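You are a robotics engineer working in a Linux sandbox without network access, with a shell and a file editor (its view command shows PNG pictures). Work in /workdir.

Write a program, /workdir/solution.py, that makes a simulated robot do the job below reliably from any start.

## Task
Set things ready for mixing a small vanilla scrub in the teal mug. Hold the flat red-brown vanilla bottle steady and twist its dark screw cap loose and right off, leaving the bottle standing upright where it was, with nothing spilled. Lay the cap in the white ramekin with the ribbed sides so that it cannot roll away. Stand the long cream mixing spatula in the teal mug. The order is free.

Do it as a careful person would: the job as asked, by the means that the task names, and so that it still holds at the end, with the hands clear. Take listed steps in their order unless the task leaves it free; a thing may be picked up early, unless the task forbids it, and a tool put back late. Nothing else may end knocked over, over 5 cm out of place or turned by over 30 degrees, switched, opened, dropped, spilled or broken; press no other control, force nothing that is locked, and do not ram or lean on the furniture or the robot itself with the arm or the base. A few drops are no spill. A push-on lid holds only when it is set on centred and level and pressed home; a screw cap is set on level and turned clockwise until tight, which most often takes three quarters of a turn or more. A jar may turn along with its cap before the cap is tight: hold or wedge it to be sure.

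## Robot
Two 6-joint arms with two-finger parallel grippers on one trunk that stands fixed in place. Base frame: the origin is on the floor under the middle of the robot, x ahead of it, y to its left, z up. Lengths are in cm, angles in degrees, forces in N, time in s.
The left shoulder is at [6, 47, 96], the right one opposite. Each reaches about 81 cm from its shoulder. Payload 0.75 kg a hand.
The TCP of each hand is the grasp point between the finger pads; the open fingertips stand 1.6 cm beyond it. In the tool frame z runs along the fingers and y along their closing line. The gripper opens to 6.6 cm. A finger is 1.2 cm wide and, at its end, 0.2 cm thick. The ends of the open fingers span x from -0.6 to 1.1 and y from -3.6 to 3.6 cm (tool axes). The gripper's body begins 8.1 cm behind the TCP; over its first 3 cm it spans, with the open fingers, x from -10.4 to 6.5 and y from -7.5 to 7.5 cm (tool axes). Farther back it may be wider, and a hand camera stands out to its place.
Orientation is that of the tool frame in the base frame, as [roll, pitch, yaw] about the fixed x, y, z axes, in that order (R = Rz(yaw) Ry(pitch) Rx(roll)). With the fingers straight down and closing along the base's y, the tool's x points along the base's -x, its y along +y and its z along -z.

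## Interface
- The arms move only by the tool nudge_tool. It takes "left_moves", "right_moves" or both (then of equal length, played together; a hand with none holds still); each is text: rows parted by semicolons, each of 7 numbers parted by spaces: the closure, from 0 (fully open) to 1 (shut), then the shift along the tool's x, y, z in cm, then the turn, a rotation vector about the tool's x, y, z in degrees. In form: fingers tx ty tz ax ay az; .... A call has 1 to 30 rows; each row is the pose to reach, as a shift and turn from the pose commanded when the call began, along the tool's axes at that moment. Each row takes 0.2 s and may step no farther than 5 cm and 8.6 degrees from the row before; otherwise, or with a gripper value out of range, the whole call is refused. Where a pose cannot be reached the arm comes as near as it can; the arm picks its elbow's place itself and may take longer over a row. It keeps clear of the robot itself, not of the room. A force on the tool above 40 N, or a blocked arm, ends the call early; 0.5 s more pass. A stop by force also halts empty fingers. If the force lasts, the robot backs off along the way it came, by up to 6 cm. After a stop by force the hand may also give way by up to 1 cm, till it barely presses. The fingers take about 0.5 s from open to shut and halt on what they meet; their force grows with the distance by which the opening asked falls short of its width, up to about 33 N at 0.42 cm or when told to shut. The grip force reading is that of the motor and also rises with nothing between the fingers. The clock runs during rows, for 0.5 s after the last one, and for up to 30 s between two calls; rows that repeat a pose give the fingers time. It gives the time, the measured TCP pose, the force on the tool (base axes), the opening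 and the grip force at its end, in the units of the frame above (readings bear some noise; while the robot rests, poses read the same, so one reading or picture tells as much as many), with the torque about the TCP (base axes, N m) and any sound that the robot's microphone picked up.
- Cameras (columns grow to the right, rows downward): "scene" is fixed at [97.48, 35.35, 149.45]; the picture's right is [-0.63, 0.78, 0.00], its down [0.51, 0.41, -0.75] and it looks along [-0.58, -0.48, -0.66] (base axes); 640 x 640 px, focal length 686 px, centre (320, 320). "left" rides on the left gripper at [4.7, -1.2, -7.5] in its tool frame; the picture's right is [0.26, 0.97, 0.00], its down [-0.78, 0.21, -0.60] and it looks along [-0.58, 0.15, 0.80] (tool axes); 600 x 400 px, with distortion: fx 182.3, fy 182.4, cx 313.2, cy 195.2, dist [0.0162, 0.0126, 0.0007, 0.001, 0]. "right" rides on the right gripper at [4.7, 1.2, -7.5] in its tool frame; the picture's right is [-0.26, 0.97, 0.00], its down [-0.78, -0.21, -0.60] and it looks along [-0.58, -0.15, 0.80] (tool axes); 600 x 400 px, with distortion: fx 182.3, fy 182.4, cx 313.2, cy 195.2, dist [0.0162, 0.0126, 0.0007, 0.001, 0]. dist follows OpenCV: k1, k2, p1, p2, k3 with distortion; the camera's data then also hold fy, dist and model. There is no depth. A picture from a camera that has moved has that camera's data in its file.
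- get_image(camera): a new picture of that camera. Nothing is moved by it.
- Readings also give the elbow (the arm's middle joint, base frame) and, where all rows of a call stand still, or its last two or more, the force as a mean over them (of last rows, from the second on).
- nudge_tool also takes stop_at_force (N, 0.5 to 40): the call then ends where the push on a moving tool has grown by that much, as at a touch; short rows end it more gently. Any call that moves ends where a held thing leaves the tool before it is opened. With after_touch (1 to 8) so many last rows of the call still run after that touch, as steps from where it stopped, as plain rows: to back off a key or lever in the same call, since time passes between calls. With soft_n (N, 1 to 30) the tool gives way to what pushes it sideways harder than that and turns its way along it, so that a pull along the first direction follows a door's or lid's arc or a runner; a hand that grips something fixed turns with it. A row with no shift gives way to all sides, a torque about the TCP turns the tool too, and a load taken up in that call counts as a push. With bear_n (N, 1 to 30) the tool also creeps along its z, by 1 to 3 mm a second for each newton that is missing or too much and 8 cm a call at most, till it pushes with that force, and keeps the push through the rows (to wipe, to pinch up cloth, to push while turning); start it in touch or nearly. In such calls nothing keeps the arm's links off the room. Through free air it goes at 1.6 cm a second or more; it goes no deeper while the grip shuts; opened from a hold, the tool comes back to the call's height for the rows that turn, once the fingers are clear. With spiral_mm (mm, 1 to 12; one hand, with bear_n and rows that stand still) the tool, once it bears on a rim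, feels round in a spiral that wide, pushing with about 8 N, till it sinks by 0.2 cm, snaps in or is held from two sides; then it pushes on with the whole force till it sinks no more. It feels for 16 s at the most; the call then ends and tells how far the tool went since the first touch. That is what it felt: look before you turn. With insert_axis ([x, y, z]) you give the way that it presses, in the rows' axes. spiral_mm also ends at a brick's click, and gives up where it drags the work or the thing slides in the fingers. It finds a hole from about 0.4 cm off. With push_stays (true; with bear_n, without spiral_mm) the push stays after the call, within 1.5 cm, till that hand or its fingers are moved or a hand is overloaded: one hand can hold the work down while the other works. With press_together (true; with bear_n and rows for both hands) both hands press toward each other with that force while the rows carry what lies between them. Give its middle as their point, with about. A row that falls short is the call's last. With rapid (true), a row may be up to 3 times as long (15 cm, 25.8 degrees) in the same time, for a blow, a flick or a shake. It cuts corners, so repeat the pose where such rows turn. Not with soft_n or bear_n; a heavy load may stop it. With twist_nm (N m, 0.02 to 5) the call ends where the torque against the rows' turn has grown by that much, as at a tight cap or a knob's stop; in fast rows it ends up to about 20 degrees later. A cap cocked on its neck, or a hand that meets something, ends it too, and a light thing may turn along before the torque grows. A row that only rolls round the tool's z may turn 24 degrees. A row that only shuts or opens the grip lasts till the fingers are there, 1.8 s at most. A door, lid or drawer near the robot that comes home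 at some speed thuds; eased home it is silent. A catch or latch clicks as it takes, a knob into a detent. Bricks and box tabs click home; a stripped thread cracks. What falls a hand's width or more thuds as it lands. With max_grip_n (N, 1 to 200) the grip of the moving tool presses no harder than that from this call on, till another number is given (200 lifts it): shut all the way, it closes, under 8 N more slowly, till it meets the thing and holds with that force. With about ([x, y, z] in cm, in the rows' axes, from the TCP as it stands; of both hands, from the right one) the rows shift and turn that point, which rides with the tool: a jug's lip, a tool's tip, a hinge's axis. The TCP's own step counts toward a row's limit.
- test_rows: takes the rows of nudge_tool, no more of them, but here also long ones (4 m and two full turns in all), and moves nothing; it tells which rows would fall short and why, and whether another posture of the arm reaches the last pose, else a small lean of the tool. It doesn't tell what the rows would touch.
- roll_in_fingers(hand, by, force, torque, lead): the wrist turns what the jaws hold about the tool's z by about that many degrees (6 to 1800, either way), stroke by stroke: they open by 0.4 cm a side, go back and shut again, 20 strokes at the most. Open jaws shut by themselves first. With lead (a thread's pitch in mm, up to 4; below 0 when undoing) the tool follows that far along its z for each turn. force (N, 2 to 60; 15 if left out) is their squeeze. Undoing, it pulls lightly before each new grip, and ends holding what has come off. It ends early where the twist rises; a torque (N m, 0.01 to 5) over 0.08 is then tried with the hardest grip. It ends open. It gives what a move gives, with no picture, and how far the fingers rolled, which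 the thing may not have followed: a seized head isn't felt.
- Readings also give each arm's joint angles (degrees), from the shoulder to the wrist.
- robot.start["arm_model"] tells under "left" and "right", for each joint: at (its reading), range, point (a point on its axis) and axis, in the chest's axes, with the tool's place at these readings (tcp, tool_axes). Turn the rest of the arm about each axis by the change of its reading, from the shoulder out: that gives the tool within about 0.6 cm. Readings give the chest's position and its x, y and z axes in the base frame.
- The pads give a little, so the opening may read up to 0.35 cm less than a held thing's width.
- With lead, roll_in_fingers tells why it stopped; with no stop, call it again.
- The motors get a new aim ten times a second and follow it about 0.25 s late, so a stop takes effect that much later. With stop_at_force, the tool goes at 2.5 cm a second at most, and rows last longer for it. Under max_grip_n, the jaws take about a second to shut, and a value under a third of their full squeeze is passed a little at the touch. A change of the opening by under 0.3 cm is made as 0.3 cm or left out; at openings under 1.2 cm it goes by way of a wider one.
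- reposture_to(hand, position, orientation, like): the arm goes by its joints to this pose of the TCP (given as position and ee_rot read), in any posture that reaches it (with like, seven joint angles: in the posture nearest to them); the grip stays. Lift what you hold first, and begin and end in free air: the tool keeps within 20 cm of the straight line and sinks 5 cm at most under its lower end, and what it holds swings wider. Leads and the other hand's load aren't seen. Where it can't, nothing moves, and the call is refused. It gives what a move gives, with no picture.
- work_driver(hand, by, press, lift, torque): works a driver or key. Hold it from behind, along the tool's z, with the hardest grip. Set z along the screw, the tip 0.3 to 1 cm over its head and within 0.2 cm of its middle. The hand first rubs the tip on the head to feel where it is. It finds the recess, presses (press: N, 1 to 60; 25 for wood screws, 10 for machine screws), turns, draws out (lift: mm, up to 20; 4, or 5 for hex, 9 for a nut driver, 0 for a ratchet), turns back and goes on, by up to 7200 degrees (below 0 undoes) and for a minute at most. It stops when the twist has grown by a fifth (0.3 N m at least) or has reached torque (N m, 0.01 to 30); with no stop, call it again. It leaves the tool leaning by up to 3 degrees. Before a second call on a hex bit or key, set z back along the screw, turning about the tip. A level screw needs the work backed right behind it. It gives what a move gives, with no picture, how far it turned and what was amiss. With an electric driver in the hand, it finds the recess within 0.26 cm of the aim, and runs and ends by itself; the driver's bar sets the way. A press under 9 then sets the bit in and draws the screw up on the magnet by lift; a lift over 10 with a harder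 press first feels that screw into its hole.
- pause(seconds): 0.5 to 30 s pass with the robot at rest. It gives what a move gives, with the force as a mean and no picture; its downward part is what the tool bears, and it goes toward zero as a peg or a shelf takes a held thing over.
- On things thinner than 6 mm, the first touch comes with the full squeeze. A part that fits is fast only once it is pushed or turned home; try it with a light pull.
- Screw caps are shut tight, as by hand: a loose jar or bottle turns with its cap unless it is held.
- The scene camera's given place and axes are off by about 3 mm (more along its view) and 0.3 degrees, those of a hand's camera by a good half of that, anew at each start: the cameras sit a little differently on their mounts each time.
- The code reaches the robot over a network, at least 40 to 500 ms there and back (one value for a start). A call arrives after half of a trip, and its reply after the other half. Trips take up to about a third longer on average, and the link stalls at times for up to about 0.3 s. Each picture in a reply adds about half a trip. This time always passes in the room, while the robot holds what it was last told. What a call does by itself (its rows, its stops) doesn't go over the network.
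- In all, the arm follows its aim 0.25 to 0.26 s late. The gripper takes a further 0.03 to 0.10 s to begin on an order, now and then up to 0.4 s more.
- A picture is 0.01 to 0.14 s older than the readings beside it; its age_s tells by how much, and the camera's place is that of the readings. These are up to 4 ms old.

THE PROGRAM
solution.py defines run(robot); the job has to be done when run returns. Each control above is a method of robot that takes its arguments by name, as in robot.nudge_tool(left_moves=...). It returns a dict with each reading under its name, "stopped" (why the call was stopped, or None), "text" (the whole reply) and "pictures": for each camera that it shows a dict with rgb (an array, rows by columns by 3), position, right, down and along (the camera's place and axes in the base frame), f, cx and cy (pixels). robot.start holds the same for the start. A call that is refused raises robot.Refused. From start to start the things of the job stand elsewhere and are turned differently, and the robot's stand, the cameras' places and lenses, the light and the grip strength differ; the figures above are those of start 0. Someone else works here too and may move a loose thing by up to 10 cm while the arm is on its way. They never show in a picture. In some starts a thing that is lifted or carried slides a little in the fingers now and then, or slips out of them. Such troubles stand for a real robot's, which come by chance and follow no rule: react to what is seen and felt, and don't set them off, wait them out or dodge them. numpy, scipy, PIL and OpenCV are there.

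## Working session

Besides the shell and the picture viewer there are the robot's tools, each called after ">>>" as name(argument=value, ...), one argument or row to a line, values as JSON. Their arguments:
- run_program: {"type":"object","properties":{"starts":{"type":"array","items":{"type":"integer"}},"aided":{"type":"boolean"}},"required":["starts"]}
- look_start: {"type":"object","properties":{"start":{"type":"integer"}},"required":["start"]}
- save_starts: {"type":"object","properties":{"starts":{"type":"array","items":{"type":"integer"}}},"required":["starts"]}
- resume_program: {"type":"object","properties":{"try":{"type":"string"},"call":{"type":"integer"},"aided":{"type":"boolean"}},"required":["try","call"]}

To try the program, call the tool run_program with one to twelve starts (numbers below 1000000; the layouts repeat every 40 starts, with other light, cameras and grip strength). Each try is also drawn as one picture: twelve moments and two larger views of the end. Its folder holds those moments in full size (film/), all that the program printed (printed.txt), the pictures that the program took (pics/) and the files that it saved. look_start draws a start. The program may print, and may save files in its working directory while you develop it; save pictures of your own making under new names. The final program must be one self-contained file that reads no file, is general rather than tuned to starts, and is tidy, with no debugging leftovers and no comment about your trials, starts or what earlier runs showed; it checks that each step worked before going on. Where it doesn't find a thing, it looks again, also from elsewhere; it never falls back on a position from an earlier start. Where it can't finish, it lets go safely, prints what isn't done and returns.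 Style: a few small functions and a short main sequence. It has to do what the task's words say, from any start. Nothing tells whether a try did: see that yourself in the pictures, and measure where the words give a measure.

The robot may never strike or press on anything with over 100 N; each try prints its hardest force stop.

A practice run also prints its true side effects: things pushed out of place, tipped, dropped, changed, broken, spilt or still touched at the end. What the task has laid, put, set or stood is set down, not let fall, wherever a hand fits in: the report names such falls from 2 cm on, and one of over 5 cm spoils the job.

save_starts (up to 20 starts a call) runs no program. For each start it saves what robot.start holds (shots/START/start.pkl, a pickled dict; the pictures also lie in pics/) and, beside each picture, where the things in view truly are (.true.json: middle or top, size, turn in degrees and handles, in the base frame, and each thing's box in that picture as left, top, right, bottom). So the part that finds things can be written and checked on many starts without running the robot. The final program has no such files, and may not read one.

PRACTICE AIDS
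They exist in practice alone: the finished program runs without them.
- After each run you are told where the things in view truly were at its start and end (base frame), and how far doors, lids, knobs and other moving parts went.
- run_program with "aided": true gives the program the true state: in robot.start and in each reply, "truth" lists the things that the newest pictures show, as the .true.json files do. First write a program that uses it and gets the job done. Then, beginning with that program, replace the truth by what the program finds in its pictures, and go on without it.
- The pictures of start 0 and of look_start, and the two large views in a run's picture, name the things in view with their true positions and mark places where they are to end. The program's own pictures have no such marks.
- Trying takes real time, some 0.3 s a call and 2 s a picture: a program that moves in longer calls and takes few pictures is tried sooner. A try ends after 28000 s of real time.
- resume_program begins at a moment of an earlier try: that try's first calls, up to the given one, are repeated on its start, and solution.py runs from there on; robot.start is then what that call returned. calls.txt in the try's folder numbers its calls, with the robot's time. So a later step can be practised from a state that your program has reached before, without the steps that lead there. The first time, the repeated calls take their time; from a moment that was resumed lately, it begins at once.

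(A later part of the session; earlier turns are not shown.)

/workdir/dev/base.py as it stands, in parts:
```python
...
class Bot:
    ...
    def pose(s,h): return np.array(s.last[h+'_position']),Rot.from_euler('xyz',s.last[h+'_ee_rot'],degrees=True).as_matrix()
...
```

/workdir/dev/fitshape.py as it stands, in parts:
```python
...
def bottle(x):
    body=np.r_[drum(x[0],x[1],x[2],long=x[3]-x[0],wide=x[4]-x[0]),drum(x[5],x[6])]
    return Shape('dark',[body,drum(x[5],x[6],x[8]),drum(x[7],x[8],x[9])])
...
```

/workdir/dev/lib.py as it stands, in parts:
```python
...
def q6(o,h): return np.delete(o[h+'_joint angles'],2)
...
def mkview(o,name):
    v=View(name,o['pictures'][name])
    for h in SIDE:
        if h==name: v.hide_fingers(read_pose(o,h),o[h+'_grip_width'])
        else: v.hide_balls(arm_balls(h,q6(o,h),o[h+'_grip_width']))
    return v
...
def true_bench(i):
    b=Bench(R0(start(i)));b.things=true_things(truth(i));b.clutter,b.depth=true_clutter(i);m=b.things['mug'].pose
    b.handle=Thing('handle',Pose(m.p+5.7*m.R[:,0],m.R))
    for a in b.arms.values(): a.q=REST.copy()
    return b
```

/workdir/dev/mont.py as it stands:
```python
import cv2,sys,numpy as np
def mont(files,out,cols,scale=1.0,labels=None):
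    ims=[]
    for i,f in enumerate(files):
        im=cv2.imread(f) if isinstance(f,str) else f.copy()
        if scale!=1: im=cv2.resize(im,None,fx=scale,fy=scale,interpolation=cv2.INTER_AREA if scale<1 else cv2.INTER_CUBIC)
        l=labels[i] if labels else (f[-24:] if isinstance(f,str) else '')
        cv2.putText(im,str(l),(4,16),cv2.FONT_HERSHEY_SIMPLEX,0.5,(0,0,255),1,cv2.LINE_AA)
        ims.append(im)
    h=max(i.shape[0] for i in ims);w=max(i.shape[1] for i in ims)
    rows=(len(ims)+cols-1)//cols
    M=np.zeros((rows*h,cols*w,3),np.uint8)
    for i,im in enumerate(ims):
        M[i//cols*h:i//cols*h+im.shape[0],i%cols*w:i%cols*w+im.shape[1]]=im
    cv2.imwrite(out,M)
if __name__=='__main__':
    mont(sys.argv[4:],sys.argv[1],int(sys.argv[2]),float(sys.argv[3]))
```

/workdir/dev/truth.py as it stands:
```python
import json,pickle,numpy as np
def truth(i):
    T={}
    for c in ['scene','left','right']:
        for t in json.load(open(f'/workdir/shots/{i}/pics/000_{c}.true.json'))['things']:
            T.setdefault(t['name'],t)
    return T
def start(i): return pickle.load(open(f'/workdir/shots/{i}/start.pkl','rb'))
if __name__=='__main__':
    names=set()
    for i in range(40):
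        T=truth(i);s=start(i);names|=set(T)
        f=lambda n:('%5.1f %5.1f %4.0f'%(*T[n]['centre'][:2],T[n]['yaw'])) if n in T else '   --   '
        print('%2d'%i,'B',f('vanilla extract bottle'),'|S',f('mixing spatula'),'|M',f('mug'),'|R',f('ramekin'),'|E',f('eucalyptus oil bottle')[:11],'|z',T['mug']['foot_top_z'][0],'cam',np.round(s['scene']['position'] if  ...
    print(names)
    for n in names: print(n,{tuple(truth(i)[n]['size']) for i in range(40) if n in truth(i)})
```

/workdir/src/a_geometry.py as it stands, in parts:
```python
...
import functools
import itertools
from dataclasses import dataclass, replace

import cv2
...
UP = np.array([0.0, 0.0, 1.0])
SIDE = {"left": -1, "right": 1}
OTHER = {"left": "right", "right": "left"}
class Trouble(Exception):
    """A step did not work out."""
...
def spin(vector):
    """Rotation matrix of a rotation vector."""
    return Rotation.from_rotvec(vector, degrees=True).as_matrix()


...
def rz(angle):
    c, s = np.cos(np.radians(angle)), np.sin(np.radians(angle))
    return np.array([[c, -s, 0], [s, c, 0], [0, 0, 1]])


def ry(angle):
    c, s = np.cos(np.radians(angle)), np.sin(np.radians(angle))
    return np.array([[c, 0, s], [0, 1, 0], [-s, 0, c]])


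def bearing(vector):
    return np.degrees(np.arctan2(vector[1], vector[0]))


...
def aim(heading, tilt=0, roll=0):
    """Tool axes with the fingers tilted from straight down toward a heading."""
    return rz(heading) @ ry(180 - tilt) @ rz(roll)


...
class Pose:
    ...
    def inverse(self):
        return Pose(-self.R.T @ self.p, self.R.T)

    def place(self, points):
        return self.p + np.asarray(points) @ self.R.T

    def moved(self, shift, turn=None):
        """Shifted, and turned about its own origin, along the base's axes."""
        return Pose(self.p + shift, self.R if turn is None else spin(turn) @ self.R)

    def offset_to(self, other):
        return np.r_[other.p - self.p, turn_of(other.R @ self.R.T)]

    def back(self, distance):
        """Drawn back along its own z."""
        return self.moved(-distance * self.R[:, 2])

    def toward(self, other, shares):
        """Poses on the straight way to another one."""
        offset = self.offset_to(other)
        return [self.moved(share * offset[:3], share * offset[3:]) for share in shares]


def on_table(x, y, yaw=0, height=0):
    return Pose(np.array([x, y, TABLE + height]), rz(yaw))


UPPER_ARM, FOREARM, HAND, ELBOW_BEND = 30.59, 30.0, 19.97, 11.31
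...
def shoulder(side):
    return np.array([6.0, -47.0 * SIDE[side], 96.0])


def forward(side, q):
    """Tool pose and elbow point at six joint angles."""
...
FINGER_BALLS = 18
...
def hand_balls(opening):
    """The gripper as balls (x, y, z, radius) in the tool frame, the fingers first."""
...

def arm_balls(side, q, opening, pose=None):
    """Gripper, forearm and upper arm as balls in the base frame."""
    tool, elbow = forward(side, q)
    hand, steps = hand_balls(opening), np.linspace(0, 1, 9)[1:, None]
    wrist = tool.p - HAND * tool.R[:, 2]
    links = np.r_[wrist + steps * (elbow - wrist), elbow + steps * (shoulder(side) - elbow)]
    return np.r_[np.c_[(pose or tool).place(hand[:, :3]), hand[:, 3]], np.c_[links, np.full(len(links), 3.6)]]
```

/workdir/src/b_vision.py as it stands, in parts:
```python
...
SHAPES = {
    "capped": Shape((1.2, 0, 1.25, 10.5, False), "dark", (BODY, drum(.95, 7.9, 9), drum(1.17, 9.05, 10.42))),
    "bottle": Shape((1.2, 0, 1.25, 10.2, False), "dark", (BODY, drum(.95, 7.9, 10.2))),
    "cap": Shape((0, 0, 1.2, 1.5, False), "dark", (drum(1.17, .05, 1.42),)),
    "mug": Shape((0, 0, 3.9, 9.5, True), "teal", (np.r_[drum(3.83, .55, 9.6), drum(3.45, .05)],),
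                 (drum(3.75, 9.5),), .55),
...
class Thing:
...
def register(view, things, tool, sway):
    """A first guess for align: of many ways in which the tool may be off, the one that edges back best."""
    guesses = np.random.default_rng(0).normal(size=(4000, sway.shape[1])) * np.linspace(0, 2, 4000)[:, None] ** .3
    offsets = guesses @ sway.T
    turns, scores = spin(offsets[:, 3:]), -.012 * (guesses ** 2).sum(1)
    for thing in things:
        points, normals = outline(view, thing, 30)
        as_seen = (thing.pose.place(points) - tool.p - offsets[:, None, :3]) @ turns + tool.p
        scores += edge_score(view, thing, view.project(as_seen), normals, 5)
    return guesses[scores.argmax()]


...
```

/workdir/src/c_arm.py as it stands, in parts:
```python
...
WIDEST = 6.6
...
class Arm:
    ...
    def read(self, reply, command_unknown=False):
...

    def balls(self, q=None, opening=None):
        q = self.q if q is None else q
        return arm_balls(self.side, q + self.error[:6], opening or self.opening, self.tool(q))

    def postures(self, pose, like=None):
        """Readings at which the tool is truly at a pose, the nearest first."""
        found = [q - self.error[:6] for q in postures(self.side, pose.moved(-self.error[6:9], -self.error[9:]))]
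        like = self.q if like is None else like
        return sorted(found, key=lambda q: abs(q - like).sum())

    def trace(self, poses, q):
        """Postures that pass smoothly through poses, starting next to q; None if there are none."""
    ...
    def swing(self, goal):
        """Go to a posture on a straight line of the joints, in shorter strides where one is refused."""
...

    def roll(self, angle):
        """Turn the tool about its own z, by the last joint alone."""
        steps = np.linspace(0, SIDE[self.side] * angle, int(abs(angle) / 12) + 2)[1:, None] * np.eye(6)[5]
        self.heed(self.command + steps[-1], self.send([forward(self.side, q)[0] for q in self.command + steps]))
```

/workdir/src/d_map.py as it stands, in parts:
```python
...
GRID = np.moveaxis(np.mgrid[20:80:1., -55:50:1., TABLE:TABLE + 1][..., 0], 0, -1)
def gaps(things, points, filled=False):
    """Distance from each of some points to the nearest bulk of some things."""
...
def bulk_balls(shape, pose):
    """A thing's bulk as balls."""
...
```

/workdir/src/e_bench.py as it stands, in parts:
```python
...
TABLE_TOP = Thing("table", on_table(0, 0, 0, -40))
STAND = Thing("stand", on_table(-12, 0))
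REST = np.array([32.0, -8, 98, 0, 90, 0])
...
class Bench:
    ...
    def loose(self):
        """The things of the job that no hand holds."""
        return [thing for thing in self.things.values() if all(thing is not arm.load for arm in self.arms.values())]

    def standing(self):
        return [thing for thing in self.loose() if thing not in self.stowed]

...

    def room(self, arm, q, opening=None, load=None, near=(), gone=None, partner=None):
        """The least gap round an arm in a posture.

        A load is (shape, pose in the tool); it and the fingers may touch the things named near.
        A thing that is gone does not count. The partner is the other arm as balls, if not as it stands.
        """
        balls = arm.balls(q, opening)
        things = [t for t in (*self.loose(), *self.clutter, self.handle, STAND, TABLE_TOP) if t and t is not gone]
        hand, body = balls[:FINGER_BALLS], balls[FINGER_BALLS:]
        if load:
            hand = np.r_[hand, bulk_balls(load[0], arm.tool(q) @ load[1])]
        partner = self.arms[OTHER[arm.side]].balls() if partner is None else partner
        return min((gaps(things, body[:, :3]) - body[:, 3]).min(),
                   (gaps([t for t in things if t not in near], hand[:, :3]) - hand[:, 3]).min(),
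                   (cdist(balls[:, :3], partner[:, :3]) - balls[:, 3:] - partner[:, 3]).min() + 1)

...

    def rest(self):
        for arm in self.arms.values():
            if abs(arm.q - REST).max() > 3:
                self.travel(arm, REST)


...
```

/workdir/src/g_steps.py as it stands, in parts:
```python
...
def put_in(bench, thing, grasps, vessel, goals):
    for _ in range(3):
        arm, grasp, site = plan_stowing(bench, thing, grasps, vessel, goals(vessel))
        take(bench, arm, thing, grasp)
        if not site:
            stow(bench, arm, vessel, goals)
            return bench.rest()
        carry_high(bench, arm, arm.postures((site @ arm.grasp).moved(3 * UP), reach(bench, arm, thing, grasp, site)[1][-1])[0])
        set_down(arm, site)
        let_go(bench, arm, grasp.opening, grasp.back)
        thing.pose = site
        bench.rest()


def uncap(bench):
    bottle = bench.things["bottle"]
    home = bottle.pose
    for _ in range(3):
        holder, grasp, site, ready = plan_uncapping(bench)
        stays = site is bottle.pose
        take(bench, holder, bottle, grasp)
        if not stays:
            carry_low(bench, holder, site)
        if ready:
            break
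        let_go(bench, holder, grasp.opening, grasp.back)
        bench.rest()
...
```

```bash
cd /workdir; cp -r src dev/src_old; cat > src/f_plan.py <<'E'
# ---------------------------------------------------------------- choosing grasps and places

APPROACH, STROKE = 7.0, 50.0


@dataclass(frozen=True, eq=False)
class Grasp:
    """The tool's pose in a thing's frame, the thing's width there, and how far the hand opens and turns."""
    pose: Pose
    width: float
    opening: float
    cost: float
    stroke: float = 0


def grasp_at(point, heading, tilt, roll, *rest):
    return Grasp(Pose(np.array(point, float), aim(heading, tilt, roll)), *rest)


def body_grasp(heading, tilt, roll, short):
    """The bottle by its flat faces or, less firmly, by its narrow sides."""
    faces = heading % 180 == 0
    point = rz(heading) @ [-short * (1.3 if faces else .5), 0, 5.5]
    return grasp_at(point, heading, tilt, roll, *((2.5, 5.5, 0) if faces else (4.6, WIDEST, 12)))


def neck_grasp(heading, tilt, roll, *rest):
    return grasp_at((0, 0, 10.3 - tilt / 120), heading, tilt, roll, 2.2, 4.5, *rest)


def flat_grasp(x, heading, tilt, roll, *rest):
    """A low thing, with the fingertips on the table."""
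    tips = np.array([(edge, 0, 1.6) for edge in (-.6, .7)]) @ aim(0, tilt, roll).T
    return grasp_at([x, 0, 0] + rz(heading) @ [-tips[:, 0].mean(), 0, -tips[:, 2].min()], heading, tilt, roll, *rest)


def bearings(step, *tilts):
    """Headings, tilts and rolls of a hand that points down or slants, with its closing line level."""
    return [(heading, tilt, roll) for heading in range(0, 360, step) for tilt in tilts for roll in (0, 180)
            if tilt or not roll]


HOLDS = [body_grasp(*way, 1) for way in bearings(90, 42, 52, 60, 75)]
TWISTS = [neck_grasp(*way, way[1] / 8, STROKE) for way in bearings(20, 0, 20, 35, 48)]
CARRIES = [body_grasp(*way, 0) for way in bearings(90, 0, 25, 50)] + [
    neck_grasp(*way, 25) for way in bearings(30, 0, 25, 45, 65)]
GRASPS = {
    "cap": [flat_grasp(0, *way, 2.1, 4.5, way[1] / 5) for way in bearings(30, 0, 20, 40)],
    "spatula": [flat_grasp(x, *way, 1.2, 3.6, way[1] / 15 + 2 * abs(x + 4))
                for x in (-2.5, -4, -5.5) for way in bearings(180, 0, 20, 40, 55)]}


def strain(path):
    """The cost of coming near a stretched elbow or a straight wrist."""
    return .05 * max(50 - path[:, 2].min(), 0) ** 2 + .1 * max(28 - abs(path[:, 4]).min(), 0) ** 2


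def crowding(gap):
    return 60 * np.exp(-1.3 * gap) if gap > .2 else np.inf


def stretch(bench, arm, poses, starts=None, **situation):
    """The cost of a run of the tool through poses, and its postures; inf if it cannot be done."""
    paths = [arm.trace(poses, q) for q in (arm.postures(poses[0]) if starts is None else starts)]
    paths = [np.array(path) for path in paths if path and min(abs(q[4]) for q in path) > 12]
    if not paths:
        return np.inf, None
    path = min(paths, key=lambda path: strain(path) + .02 * abs(path[:, [3, 5]]).max(0).sum())
    return strain(path) + crowding(bench.room(arm, path, **situation)), path


def reach(bench, arm, thing, grasp, pose=None):
    """The cost of coming up to a thing, or of leaving it, and the postures on the way."""
    at = (pose or thing.pose) @ grasp.pose
    if np.linalg.norm(at.back(HAND).p - shoulder(arm.side)) > UPPER_ARM + FOREARM:
        return np.inf, None
    poses = [at.back(share * APPROACH) for share in (1, .5, 0)]
    poses += [at.moved(0, share * grasp.stroke * UP) for share in (.5, 1) if grasp.stroke]
    cost, path = stretch(bench, arm, poses, opening=grasp.opening, near=[TABLE_TOP], gone=thing)
    return cost + grasp.cost, path


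def ranked(options):
    return sorted((option for option in options if option[0] < np.inf), key=lambda option: option[0])


def cheapest(options, appraise):
    """The least total cost and its plan, of options (cost, ...) that appraise turns into (extra cost, plan)."""
    best = np.inf, None
    for cost, *option in ranked(options):
        if cost >= best[0]:
            break
        extra, plan = appraise(*option)
        if cost + extra < best[0]:
            best = cost + extra, plan
    return best


def picks(bench, thing, grasps, pose=None, arms=None):
    """All ways to take a thing as (cost, arm, grasp, postures), the best first."""
    ways = [(arm, grasp, *reach(bench, arm, thing, grasp, pose))
            for arm in arms or bench.free_arms() for grasp in grasps]
    return ranked((cost, arm, grasp, path) for arm, grasp, cost, path in ways)


def sites(bench, thing, turns, spacing):
    """Free places on the table for a thing as (cost of the way there, pose)."""
    cells = GRID[::spacing, ::spacing][bench.depth[::spacing, ::spacing] > 3]
    others = [other for other in bench.obstacles() if other not in (thing, TABLE_TOP)]
    found = []
    for turn in turns:
        axes = rz(bearing(thing.pose.R[:, 0]) + turn)
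        points = cells[:, None] + bulk_balls(thing.shape, Pose(np.zeros(3), axes))[:, :3]
        depth = ndimage.map_coordinates(bench.depth, np.moveaxis(points - GRID[0, 0], -1, 0)[:2], order=1)
        free = (depth.min(1) > 3) & (gaps(others, points, True).min(1) > 3)
        found += [(np.linalg.norm((cell - thing.pose.p)[:2]) + abs(turn) / 12, Pose(cell, axes)) for cell in cells[free]]
    return found


def low_carry(bench, arm, thing, grasp, q, goal):
    """The cost of carrying a thing straight to a goal and leaving it, and the least height that does for it."""
    leaving = reach(bench, arm, thing, grasp, goal)[0] - grasp.cost
    offset = thing.pose.offset_to(goal)
    shares = np.linspace(0, 1, int(max(np.linalg.norm(offset[:3]) / 3, np.linalg.norm(offset[3:]) / 15)) + 2)
    for lift in (1.5, 6.5, 12) if leaving < np.inf else ():
        poses = [pose.moved(lift * UP) @ grasp.pose for pose in thing.pose.toward(goal, shares)]
        cost = stretch(bench, arm, poses + [goal @ grasp.pose], [q], opening=grasp.width, gone=thing,
                       near=[TABLE_TOP], load=(thing.shape, grasp.pose.inverse()))[0]
        if cost < np.inf:
            return (cost + leaving) / 2 + 5 * (lift - 1.5), lift
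    return np.inf, None


def carrier(bench, thing, options, goal):
    """Of some ways to take a thing, the best for carrying it to a goal."""
    return cheapest(options, lambda arm, grasp, path: (
        low_carry(bench, arm, thing, grasp, path[-1], goal)[0], (arm, grasp)))


def twister(twists, holder, holder_balls):
    """Of some ways to turn the cap, the best for the other hand beside the holding one."""
    return cheapest([twist for twist in twists if twist[1] is not holder], lambda arm, grasp, path: (
        crowding(apart(arm.balls(path, grasp.opening), holder_balls)), (arm, grasp, path)))


def plan_uncapping(bench, bottle):
    """Who takes the bottle how, where to, and if that hand can go on to hold it for the twist."""
    holds, carries = picks(bench, bottle, HOLDS), picks(bench, bottle, CARRIES)[:8]

    @functools.cache
    def twists_at(x, y):
        return picks(bench, bottle, TWISTS, on_table(x, y))

    def appraise(site):
        def team(holder, grasp, path):
            cost = twister(twists_at(*site.p[:2]), holder, holder.balls(path[-1], grasp.width))[0]
            if site is bottle.pose or cost == np.inf:
                return cost, (holder, grasp, site, True)
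            same = [(cost / 2, *way) for cost, *way in holds if way[0] is holder and way[1] is grasp]
            extra, way = carrier(bench, bottle, same, site)
            if extra > 40:
                extra, way = min((extra, way), carrier(bench, bottle, [(40 + c / 2, *w) for c, *w in carries], site),
                                 key=lambda option: option[0])
            return cost + extra, way and (*way, site, way[1] is grasp)
        return cheapest(picks(bench, bottle, HOLDS, site), team)

    elsewhere = [(35 + 2 * cost, site) for cost, site in sites(bench, bottle, range(-60, 91, 30), 3)]
    cost, plan = cheapest([(0, bottle.pose), *elsewhere], appraise)
    note('plan_uncapping %.1f' % cost, plan and (plan[0].side, plan[1].width, np.degrees(np.arccos(-plan[1].pose.R[2, 2])).round(), bottle.pose.offset_to(plan[2])[[0, 1, 5]].round(), plan[3]))
    if not plan:
        raise Trouble("no way to hold the bottle and turn its cap")
    return plan


def in_mug(mug, grasp):
    """Tool poses, with their costs, in which the spatula's blade is on the mug's floor."""
    for heading, lean in itertools.product(range(0, 360, 20), (-24, -10, 10, 24)):
        axes = rz(heading) @ ry(90 - lean)
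        tip = mug.pose.p + rz(heading) @ [lean / 17, 0, 1.1]
        yield 6 - abs(lean) / 4, Pose(tip - axes @ [8.7, 0, .2], axes) @ grasp


def in_ramekin(ramekin, grasp):
    """Tool poses, with their costs, in which the cap is just over the ramekin's floor."""
    cap = grasp.inverse()
    for way, (beyond, height) in itertools.product(bearings(30, 0, 20, 35, 48), ((0, 2.3), (1.2, 2.3), (1.2, 3.1))):
        axes, middle = aim(*way), ramekin.pose.p + rz(way[0]) @ [beyond, 0, height]
        slant = np.degrees(np.arccos(min(abs((axes @ cap.R)[2, 2]), 1)))
        yield slant / 5 + 2 * beyond + 10 * (height - 2.3), Pose(middle - axes @ cap.place([0, 0, .75]), axes)


VESSELS = {"spatula": ("mug", in_mug), "cap": ("ramekin", in_ramekin)}


def stowing(bench, arm, thing, grasp):
    """The cost of lowering a held thing into its vessel and leaving it; the tool's goal and the posture over it."""
    name, goals = VESSELS[thing.shape]
    vessel = bench.things[name]
    rise = SHAPES[name].bulk[3] + 1

    def appraise(at):
        poses = [at.moved(share * rise * UP) for share in (1, .5, 0)] + [at.back(APPROACH / 2), at.back(APPROACH)]
        cost, path = stretch(bench, arm, poses, opening=3, near=[TABLE_TOP], gone=thing)
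        return cost, cost < np.inf and (at, path[0])
    return cheapest(goals(vessel, grasp), appraise)


def relay(bench, thing, options):
    """Of some ways to hold a thing, one for laying it where a hand can take it on to its vessel, and that place."""
    onward = {(arm, grasp): stowing(bench, arm, thing, grasp.pose)[0] for arm in bench.arms.values()
              for grasp in GRASPS[thing.shape] if grasp.pose.p[0] < -3 or thing.shape == "cap"}

    def appraise(site):
        second = cheapest([(cost, *way) for way, cost in onward.items()],
                          lambda arm, grasp: (reach(bench, arm, thing, grasp, site)[0], None))[0]
        first, plan = cheapest(options if second < np.inf else [], lambda arm, grasp, _: (
            reach(bench, arm, thing, grasp, site)[0], (arm, grasp, site)))
        return first + second, plan
    return cheapest([(2 * cost, site) for cost, site in sites(bench, thing, range(-180, 180, 30), 4)], appraise)


def plan_stowing(bench, thing):
    """Who takes a thing how; and, if no hand can take it straight to its vessel, where to lay it first."""
    here = picks(bench, thing, GRASPS[thing.shape])
    cost, plan = cheapest(here, lambda arm, grasp, _: (stowing(bench, arm, thing, grasp.pose)[0], (arm, grasp, None)))
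    if here and cost > here[0][0] + 45:
        extra, other = relay(bench, thing, here[:10])
        cost, plan = (extra, other) if extra < cost else (cost, plan)
    note('plan_stowing %.1f' % cost, thing.shape, plan and (plan[0].side, plan[1].pose.p, plan[1].pose.R[:, 2], plan[2] and thing.pose.offset_to(plan[2])[[0, 1, 5]].round()))
    if not plan:
        raise Trouble(f"no way to bring the {thing.shape} to its place")
    return plan
E
python - <<'E'
s=open('/workdir/src/a_geometry.py').read()
s+='''

def apart(balls, others):
    """The least gap between two arms, whose balls are a little larger than they."""
    return (cdist(balls[:, :3], others[:, :3]) - balls[:, 3:] - others[:, 3]).min() + 1
'''
s=s.replace('''def arm_balls(side, q, opening, pose=None):
    """Gripper, forearm and upper arm as balls in the base frame."""
    tool, elbow = forward(side, q)
    hand, steps = hand_balls(opening), np.linspace(0, 1, 9)[1:, None]
    wrist = tool.p - HAND * tool.R[:, 2]
    links = np.r_[wrist + steps * (elbow - wrist), elbow + steps * (shoulder(side) - elbow)]
    return np.r_[np.c_[(pose or tool).place(hand[:, :3]), hand[:, 3]], np.c_[links, np.full(len(links), 3.6)]]
''','''def arm_balls(side, tool, elbow, opening):
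    """Gripper, forearm and upper arm as balls in the base frame."""
    hand, steps, wrist = hand_balls(opening), np.arange(1, 9)[:, None] / 8, tool.back(HAND).p
    centres = [tool.place(hand[:, :3]), wrist + steps * (elbow - wrist), elbow + steps * (shoulder(side) - elbow)]
    return np.column_stack([np.concatenate(centres), np.append(hand[:, 3], [3.6] * 16)])
''')
s=s.replace('''    """Rotation matrix of a rotation vector."""
    return Rotation.from_rotvec(vector, degrees=True).as_matrix()''','''    """Rotation matrix of a rotation vector."""
    return cv2.Rodrigues(np.radians(vector))[0]''')
s=s.replace('''    c, s = np.cos(np.radians(angle)), np.sin(np.radians(angle))''','''    c, s = math.cos(math.radians(angle)), math.sin(math.radians(angle))''')
s=s.replace("import itertools\n","import itertools\nimport math\n")
open('/workdir/src/a_geometry.py','w').write(s)
s=open('/workdir/src/b_vision.py').read()
s=s.replace("turns, scores = spin(offsets[:, 3:]), -.012","turns, scores = Rotation.from_rotvec(offsets[:, 3:], degrees=True).as_matrix(), -.012")
open('/workdir/src/b_vision.py','w').write(s)
s=open('/workdir/src/c_arm.py').read()
a=s.index("    def balls(self"); b=s.index("    def postures(self")
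s=s[:a]+'''    def balls(self, path=None, opening=None):
        """The arm as balls, in its posture or in each of a path's."""
        path = np.atleast_2d(self.q if path is None else path)
        return np.concatenate([arm_balls(self.side, self.tool(q), forward(self.side, q)[1], opening or self.opening)
                               for q in path])

'''+s[b:]
a=s.index("    def roll(self")
s=s[:a].rstrip()+'\n'
open('/workdir/src/c_arm.py','w').write(s)
s=open('/workdir/src/e_bench.py').read()
a=s.index("    def room(self"); b=s.index("    def rest(self")
s=s[:a]+'''    def obstacles(self):
        return [thing for thing in (*self.loose(), *self.clutter, self.handle, STAND, TABLE_TOP) if thing]

    def rooms(self, arm, path, opening=None, load=None, near=(), gone=None):
        """The least gap round an arm in each posture of a path.

        A load is (shape, pose in the tool); it and the fingers may touch the things named near.
        A thing that is gone does not count.
        """
        balls = arm.balls(path, opening).reshape(len(path), -1, 4)
        hand, body = balls[:, :FINGER_BALLS], balls[:, FINGER_BALLS:]
        if load:
            hand = np.concatenate([hand, [bulk_balls(load[0], arm.tool(q) @ load[1]) for q in path]], 1)
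        things, partner = [t for t in self.obstacles() if t is not gone], self.arms[OTHER[arm.side]].balls()
        return np.min([(gaps(things, body[..., :3]) - body[..., 3]).min(1),
                       (gaps([t for t in things if t not in near], hand[..., :3]) - hand[..., 3]).min(1),
                       [apart(own, partner) for own in balls]], 0)

    def room(self, *args, **situation):
        return self.rooms(*args, **situation).min()

    def travel(self, arm, goal):
        """Swing an arm to a posture by the clearest of some ways."""
        load = arm.load and (arm.load.shape, arm.grasp.pose.inverse())
        least = min(self.room(arm, [arm.q], load=load), 0) - .3
        rises = itertools.product([np.array([0, rise, 0, 0, 0, 0]) for rise in (0, 10, 20, 35)], repeat=2)
        ways = [[arm.q - first, goal - second, goal] for first, second in rises]
        best = np.inf, None
        for way in ways + [[first, REST, second, goal] for first, second, _ in ways]:
            legs = [(a, b) for a, b in zip([arm.q] + way, way) if abs(b - a).max() > .5]
            path = [q for a, b in legs for q in np.linspace(a, b, int(abs(b - a) @ [.4, .4, .3, .1, .15, .1]) + 2)]
            cost = .1 * len(path) + len(legs)
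            if path and cost < best[0]:
                room = self.rooms(arm, path, load=load)
                cost += 10 * np.exp(-room).sum() if room.min() > least else np.inf
            if cost < best[0]:
                best = cost, legs
        if best[1] is None:
            raise Trouble(f"the {arm.side} arm has no clear way")
        for _, q in best[1]:
            arm.swing(q)

'''+s[b:]
s=s.replace('''    def standing(self):''','''    def free_arms(self):
        return [arm for arm in self.arms.values() if not arm.load]

    def standing(self):''')
open('/workdir/src/e_bench.py','w').write(s)
s=open('/workdir/dev/lib.py').read()
s=s.replace("arm_balls(h,q6(o,h),o[h+'_grip_width'])","arm_balls(h,*forward(h,q6(o,h)),o[h+'_grip_width'])")
open('/workdir/dev/lib.py','w').write(s)
E
cat > dev/p1.py <<'E'
from lib import *
for i in (map(int,sys.argv[1:]) if len(sys.argv)>1 else range(40)):
    b=true_bench(i);T=b.things;t=time.time();out=[]
    def note(*a): out.extend(a)
    import lib;lib.note=note
    try: plan_stowing(b,T['spatula'])
    except (Trouble,KeyError) as e: pass
    t1=time.time();T.pop('spatula',0);out.append('\n    ')
    try:
        h,g,site,ready=plan_uncapping(b,T['bottle'])
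        if ready:
            p=reach(b,h,T['bottle'],g,site)[1]
            c,(a,tg,path)=twister(picks(b,T['bottle'],TWISTS,on_table(*site.p[:2])),h,h.balls(p[-1],g.width))
            out.append('twist %.0f tilt %.0f elbow %.0f q5 %.0f hold elbow %.0f'%(c,np.degrees(np.arccos(-tg.pose.R[2,2])),path[:,2].min(),abs(path[:,4]).min(),p[:,2].min()))
            cap=Thing('cap',site);out.append('cap %.0f'%stowing(b,a,cap,Pose(-9*UP,np.eye(3))@tg.pose)[0])
    except Trouble as e: pass
    print(i,*[str(x).replace('array','').replace('np.float64','') for x in out],'| %.0f %.0f s'%(t1-t,time.time()-t1),flush=True)
E
cd dev; export OMP_NUM_THREADS=1 OPENBLAS_NUM_THREADS=1; (timeout 500 python p1.py $(seq 0 19) > pa.txt 2>&1 & timeout 500 python p1.py $(seq 20 39) > pb.txt 2>&1; wait); cat pa.txt pb.txt | sed 's/plan_stowing/S/;s/plan_uncapping/U/;s/spatula//;s/  */ /g'
```

```text
0 S 119.4 ('left', ([-4.05, 0. , 1.6 ]), ([-0., 0., -1.]), ([ 3., -8., -90.])) 
 U 29.1 ('left', 4.6, (75.0), ([0., 0., 0.]), True) twist 6 tilt 20 elbow 50 q5 57 hold elbow 67 cap inf | 1 0 s
1 S 8.4 ('left', ([-3.95, 0. , 1.6 ]), ([ 0., 0., -1.]), None) 
 U 26.0 ('left', 2.5, (60.0), ([0., 0., 0.]), True) twist 22 tilt 20 elbow 36 q5 62 hold elbow 97 cap inf | 0 1 s
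2 S 28.3 ('left', ([-5. , -0. , 1.74]), ([-0.34, 0. , -0.94]), None) 
 U 100.5 ('left', 4.6, (60.0), ([ -7., -6., -60.]), True) twist 14 tilt 20 elbow 48 q5 57 hold elbow 80 cap 54 | 0 49 s
3 S 62.2 ('left', ([-3.5 , -0. , 1.74]), ([-0.34, 0. , -0.94]), ([-6., 4., 0.])) 
 U 25.3 ('right', 4.6, (60.0), ([0., 0., 0.]), True) twist 13 tilt 20 elbow 51 q5 54 hold elbow 60 cap 34 | 3 1 s
4 S 41.1 ('left', ([-3.01, -0. , 1.68]), ([-0.64, 0. , -0.77]), ([-9., -2., 0.])) 
 U 113.2 ('left', 4.6, (25.0), ([-6., -3., -0.]), False) | 2 54 s
5 S 25.7 ('left', ([-1.91, -0. , 1.71]), ([-0.34, 0. , -0.94]), ([ -2., 1., -30.])) 
 U 120.0 ('left', 2.2, (25.0), ([-4., 1., 0.]), False) | 2 89 s
6 S 29.1 ('left', ([-4.05, 0. , 1.6 ]), ([-0., 0., -1.]), None) 
 U 41.1 ('left', 2.5, (42.0), ([0., 0., 0.]), True) twist 38 tilt 20 elbow 60 q5 49 hold elbow 94 cap inf | 0 3 s
7 S 72.0 ('left', ([-2.55, 0. , 1.6 ]), ([-0., 0., -1.]), None) 
 U 28.0 ('right', 2.5, (60.0), ([0., 0., 0.]), True) twist 13 tilt 20 elbow 50 q5 50 hold elbow 75 cap 34 | 3 1 s
8 S 5.6 ('left', ([-3.95, 0. , 1.6 ]), ([ 0., 0., -1.]), None) 
 U 24.8 ('left', 2.5, (52.0), ([0., 0., 0.]), True) twist 20 tilt 20 elbow 49 q5 52 hold elbow 86 cap 35 | 0 1 s
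9 S 11.2 ('left', ([-6.09, 0. , 1.71]), ([ 0.34, 0. , -0.94]), None) 
 U 125.7 ('left', 2.5, (60.0), ([-25., 4., -60.]), True) twist 17 tilt 20 elbow 44 q5 60 hold elbow 138 cap 39 | 0 97 s
10 S 31.1 ('right', ([-4.91, -0. , 1.71]), ([-0.34, 0. , -0.94]), None) 
 U 118.1 ('right', 2.5, (0.0), ([ 0., 14., 0.]), False) | 0 49 s
11 S 11.3 ('left', ([-4.99, 0. , 1.68]), ([ 0.64, 0. , -0.77]), None) 
 U 34.0 ('right', 2.5, (52.0), ([0., 0., 0.]), True) twist 23 tilt 35 elbow 61 q5 31 hold elbow 64 cap 38 | 0 1 s
12 S 18.2 ('left', ([-4.59, 0. , 1.71]), ([ 0.34, 0. , -0.94]), ([-2., -1., 30.])) 
 U 112.6 ('left', 4.6, (60.0), ([-17., 5., -30.]), True) twist 12 tilt 20 elbow 48 q5 57 hold elbow 87 cap 34 | 1 55 s
13 S 35.0 ('left', ([-3.41, -0. , 1.71]), ([-0.34, 0. , -0.94]), None) 
 U 41.6 ('right', 4.6, (60.0), ([0., 0., 0.]), True) twist 28 tilt 35 elbow 34 q5 34 hold elbow 102 cap 42 | 0 2 s
14 S 73.7 ('left', ([-3.01, -0. , 1.68]), ([-0.64, 0. , -0.77]), ([ -3., -1., -30.])) 
 U 11.7 ('right', 2.5, (60.0), ([0., 0., 0.]), True) twist 11 tilt 20 elbow 57 q5 48 hold elbow 92 cap 34 | 3 1 s
15 S 50.4 ('left', ([-3.95, 0. , 1.6 ]), ([ 0., 0., -1.]), ([-11., -16., 0.])) 
 U 49.6 ('right', 4.6, (75.0), ([0., 0., 0.]), True) twist 27 tilt 20 elbow 38 q5 61 hold elbow 80 cap 34 | 2 4 s
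16 S 4.8 ('right', ([-4.59, 0. , 1.71]), ([ 0.34, 0. , -0.94]), None) 
 U 30.7 ('right', 4.6, (60.0), ([0., 0., 0.]), True) twist 16 tilt 35 elbow 46 q5 34 hold elbow 78 cap 42 | 0 1 s
17 S inf None 
 U 20.2 ('right', 2.5, (60.0), ([0., 0., 0.]), True) twist 10 tilt 20 elbow 57 q5 54 hold elbow 39 cap 34 | 0 1 s
18 S 24.4 ('left', ([-5.55, 0. , 1.6 ]), ([-0., 0., -1.]), None) 
 U 25.3 ('right', 4.6, (60.0), ([0., 0., 0.]), True) twist 13 tilt 20 elbow 64 q5 46 hold elbow 95 cap 34 | 0 1 s
19 S 7.5 ('left', ([-4.59, 0. , 1.71]), ([ 0.34, 0. , -0.94]), None) 
 U 107.5 ('left', 4.6, (25.0), ([-3., 0., 0.]), False) | 0 51 s
20 S 8.9 ('left', ([-6.57, 0. , 1.61]), ([ 0.64, 0. , -0.77]), None) 
 U 11.4 ('right', 2.5, (60.0), ([0., 0., 0.]), True) twist 11 tilt 20 elbow 56 q5 49 hold elbow 52 cap 35 | 0 1 s
21 S 18.9 ('left', ([-5. , -0. , 1.74]), ([-0.34, 0. , -0.94]), None) 
 U 87.0 ('right', 2.5, (42.0), ([-6., 2., 30.]), True) twist 32 tilt 20 elbow 49 q5 51 hold elbow 56 cap 34 | 0 60 s
22 S 89.5 ('left', ([-2.72, -0. , 1.49]), ([-0.82, 0. , -0.57]), ([ -2., -7., -30.])) 
 U 133.6 ('left', 2.2, (45.0), ([-6., 3., 0.]), False) | 1 29 s
23 S 65.3 ('left', ([-3.5 , -0. , 1.74]), ([-0.34, 0. , -0.94]), ([ -4., -0., -90.])) 
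 U 30.1 ('left', 2.5, (60.0), ([0., 0., 0.]), True) twist 13 tilt 20 elbow 53 q5 52 hold elbow 91 cap 36 | 2 1 s
24 S 34.9 ('left', ([-4.59, 0. , 1.71]), ([ 0.34, 0. , -0.94]), None) 
 U 25.2 ('left', 2.5, (60.0), ([0., 0., 0.]), True) twist 14 tilt 20 elbow 55 q5 53 hold elbow 90 cap inf | 0 0 s
25 S 97.6 ('left', ([-1.51, -0. , 1.68]), ([-0.64, 0. , -0.77]), ([-20., 8., -90.])) 
 U 45.4 ('right', 2.5, (42.0), ([0., 0., 0.]), True) twist 41 tilt 20 elbow 47 q5 53 hold elbow 56 cap 38 | 5 3 s
26 S 54.5 ('left', ([-4.91, -0. , 1.71]), ([-0.34, 0. , -0.94]), ([ 2., -13., 0.])) 
 U 85.1 ('left', 2.5, (52.0), ([-6., -7., 0.]), True) twist 22 tilt 20 elbow 47 q5 55 hold elbow 62 cap 39 | 2 56 s
27 S 5.1 ('left', ([-4.99, 0. , 1.68]), ([ 0.64, 0. , -0.77]), None) 
 U 118.6 ('left', 2.5, (60.0), ([-16., -4., -60.]), True) twist 14 tilt 20 elbow 45 q5 59 hold elbow 98 cap 34 | 0 46 s
28 S inf None 
 U 61.0 ('left', 4.6, (60.0), ([0., 0., 0.]), True) twist 34 tilt 20 elbow 41 q5 61 hold elbow 78 cap 39 | 0 12 s
29 S inf None 
 U 67.4 ('left', 2.5, (42.0), ([0., 0., 0.]), True) twist 49 tilt 35 elbow 59 q5 29 hold elbow 67 cap 40 | 0 13 s
30 S 16.1 ('right', ([-6.57, 0. , 1.61]), ([ 0.64, 0. , -0.77]), None) 
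 U 12.9 ('left', 2.5, (60.0), ([0., 0., 0.]), True) twist 10 tilt 20 elbow 64 q5 50 hold elbow 72 cap 39 | 0 1 s
31 S 75.5 ('left', ([-2. , -0. , 1.74]), ([-0.34, 0. , -0.94]), ([ -9., -11., -60.])) 
 U 54.8 ('left', 4.6, (75.0), ([0., 0., 0.]), True) twist 27 tilt 20 elbow 31 q5 60 hold elbow 83 cap 42 | 2 11 s
32 S inf None 
 U 61.4 ('left', 4.6, (42.0), ([0., 0., 0.]), True) twist 46 tilt 35 elbow 46 q5 32 hold elbow 70 cap 63 | 0 21 s
33 S 82.4 ('left', ([-3.95, 0. , 1.6 ]), ([ 0., 0., -1.]), None) 
 U 18.7 ('right', 2.5, (75.0), ([0., 0., 0.]), True) twist 2 tilt 0 elbow 67 q5 70 hold elbow 58 cap 29 | 0 1 s
34 S 54.4 ('left', ([-2.55, 0. , 1.6 ]), ([-0., 0., -1.]), ([-16., 0., 0.])) 
 U 30.3 ('right', 4.6, (75.0), ([0., 0., 0.]), True) twist 8 tilt 20 elbow 49 q5 57 hold elbow 71 cap 34 | 2 1 s
35 S 7.1 ('right', ([-4.99, 0. , 1.68]), ([ 0.64, 0. , -0.77]), None) 
 U 106.0 ('left', 2.5, (42.0), ([-12., -4., -30.]), True) twist 34 tilt 20 elbow 49 q5 56 hold elbow 50 cap inf | 0 98 s
36 S 3.7 ('left', ([-4.05, 0. , 1.6 ]), ([-0., 0., -1.]), None) 
 U 23.6 ('left', 2.5, (52.0), ([0., 0., 0.]), True) twist 22 tilt 20 elbow 45 q5 59 hold elbow 95 cap inf | 0 0 s
37 S 25.5 ('left', ([-6.49, 0. , 1.68]), ([ 0.64, 0. , -0.77]), None) 
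 U 27.1 ('right', 4.6, (75.0), ([0., 0., 0.]), True) twist 4 tilt 0 elbow 71 q5 68 hold elbow 73 cap 29 | 0 1 s
38 S 40.3 ('left', ([-5.55, 0. , 1.6 ]), ([-0., 0., -1.]), None) 
 U 41.7 ('right', 2.5, (52.0), ([0., 0., 0.]), True) twist 25 tilt 35 elbow 54 q5 42 hold elbow 62 cap 38 | 0 3 s
39 S inf None 
 U 85.6 ('left', 2.5, (52.0), ([ -4., -12., 0.]), True) twist 21 tilt 20 elbow 49 q5 56 hold elbow 84 cap inf | 0 51 s
```

```bash
cd /workdir/dev; cat > z2.py <<'E'
from lib import *
for i in (17,28,29,32,39,0,25,33):
    b=true_bench(i);T=b.things;sp=T['spatula']
    here=picks(b,sp,GRASPS['spatula'])
    print(i,'sp',sp.pose.p[:2],'%.0f'%bearing(sp.pose.R[:,0]),'picks',[(round(c),a.side[0],g.pose.p[0].round()) for c,a,g,p in here[:4]])
    best={}
    for a in b.arms.values():
        for g in GRASPS['spatula']:
            at=sp.pose@g.pose;ps=[at.back(7),at]
            if a.postures(ps[0]) and a.postures(ps[1]):
                best[a.side]=max(best.get(a.side,-9),round(b.room(a,[a.postures(p)[0] for p in ps],opening=3.6,near=[TABLE_TOP],gone=sp),1))
    print('   room',best,'stow',{a.side:sorted(round(min(999,stowing(b,a,sp,g.pose)[0])) for g in GRASPS['spatula'])[:5] for a in b.arms.values()})
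E
python z2.py | sed 's/np.float64//g'
cat > top.py <<'E'
from lib import *
ims=[]
for i in map(int,sys.argv[1:]):
    b=true_bench(i);S=5
    X,Y=np.mgrid[85:10:-1/S,55:-55:-1/S];P=np.stack([X,Y,np.full_like(X,76.3)],-1)
    im=np.zeros(X.shape+(3,),np.uint8)+120
    d=ndimage.map_coordinates(b.depth,[X-20,Y+55],order=1);im[d>0]=255
    for t in b.obstacles():
        if t is not TABLE_TOP: im[gaps([t],P,True)<0]={'mug':(150,150,0),'handle':(150,150,0),'capped':(0,0,150),'spatula':(0,200,200),'ramekin':(200,0,200)}.get(t.shape,(60,60,60))
    tip=b.things['spatula'].pose.place([8,0,0]);cv2.circle(im,(int((55-tip[1])*S),int((85-tip[0])*S)),5,(0,0,255),-1)
    for h in SIDE: im[abs(np.hypot(X-6,Y-shoulder(h)[1])-57)<.1]=(0,150,0);im[abs(np.hypot(X-6,Y-shoulder(h)[1])-70)<.1]=(0,0,200)
    ims.append(im)
mont(ims,'z.png',3,.85,sys.argv[1:])
E
python top.py 17 28 29 32 39 0
```

```text
17 sp [50.9  7.2] 54 picks []
   room {'right': (-1.6)} stow {'left': [999, 999, 999, 999, 999], 'right': [0, 0, 0, 0, 0]}
28 sp [59.2  9.7] 45 picks []
   room {'right': (-2.4)} stow {'left': [1, 1, 1, 2, 3], 'right': [0, 0, 0, 0, 0]}
29 sp [60.1  3.8] -71 picks []
   room {'left': (-0.0)} stow {'left': [999, 999, 999, 999, 999], 'right': [0, 0, 0, 0, 0]}
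32 sp [59.2  9.7] 45 picks []
   room {'right': (-2.1)} stow {'left': [999, 999, 999, 999, 999], 'right': [0, 0, 0, 0, 0]}
39 sp [63.3 18.6] 43 picks []
   room {} stow {'left': [0, 0, 0, 1, 1], 'right': [0, 0, 0, 0, 0]}
0 sp [49.3 17.5] 132 picks [(5, 'l', (-4.0)), (5, 'l', (-4.0)), (7, 'l', (-5.0)), (7, 'l', (-6.0))]
   room {'left': (3.0)} stow {'left': [999, 999, 999, 999, 999], 'right': [0, 0, 0, 0, 0]}
25 sp [59.8  5.4] 120 picks [(20, 'l', (-2.0)), (23, 'l', (-1.0)), (52, 'l', (-4.0))]
   room {'left': (1.1)} stow {'left': [4, 4, 5, 5, 6], 'right': [0, 0, 0, 0, 0]}
33 sp [56.5  8.4] -43 picks [(52, 'l', (-4.0))]
   room {'left': (1.0)} stow {'left': [0, 2, 2, 3, 6], 'right': [0, 0, 0, 0, 0]}
```

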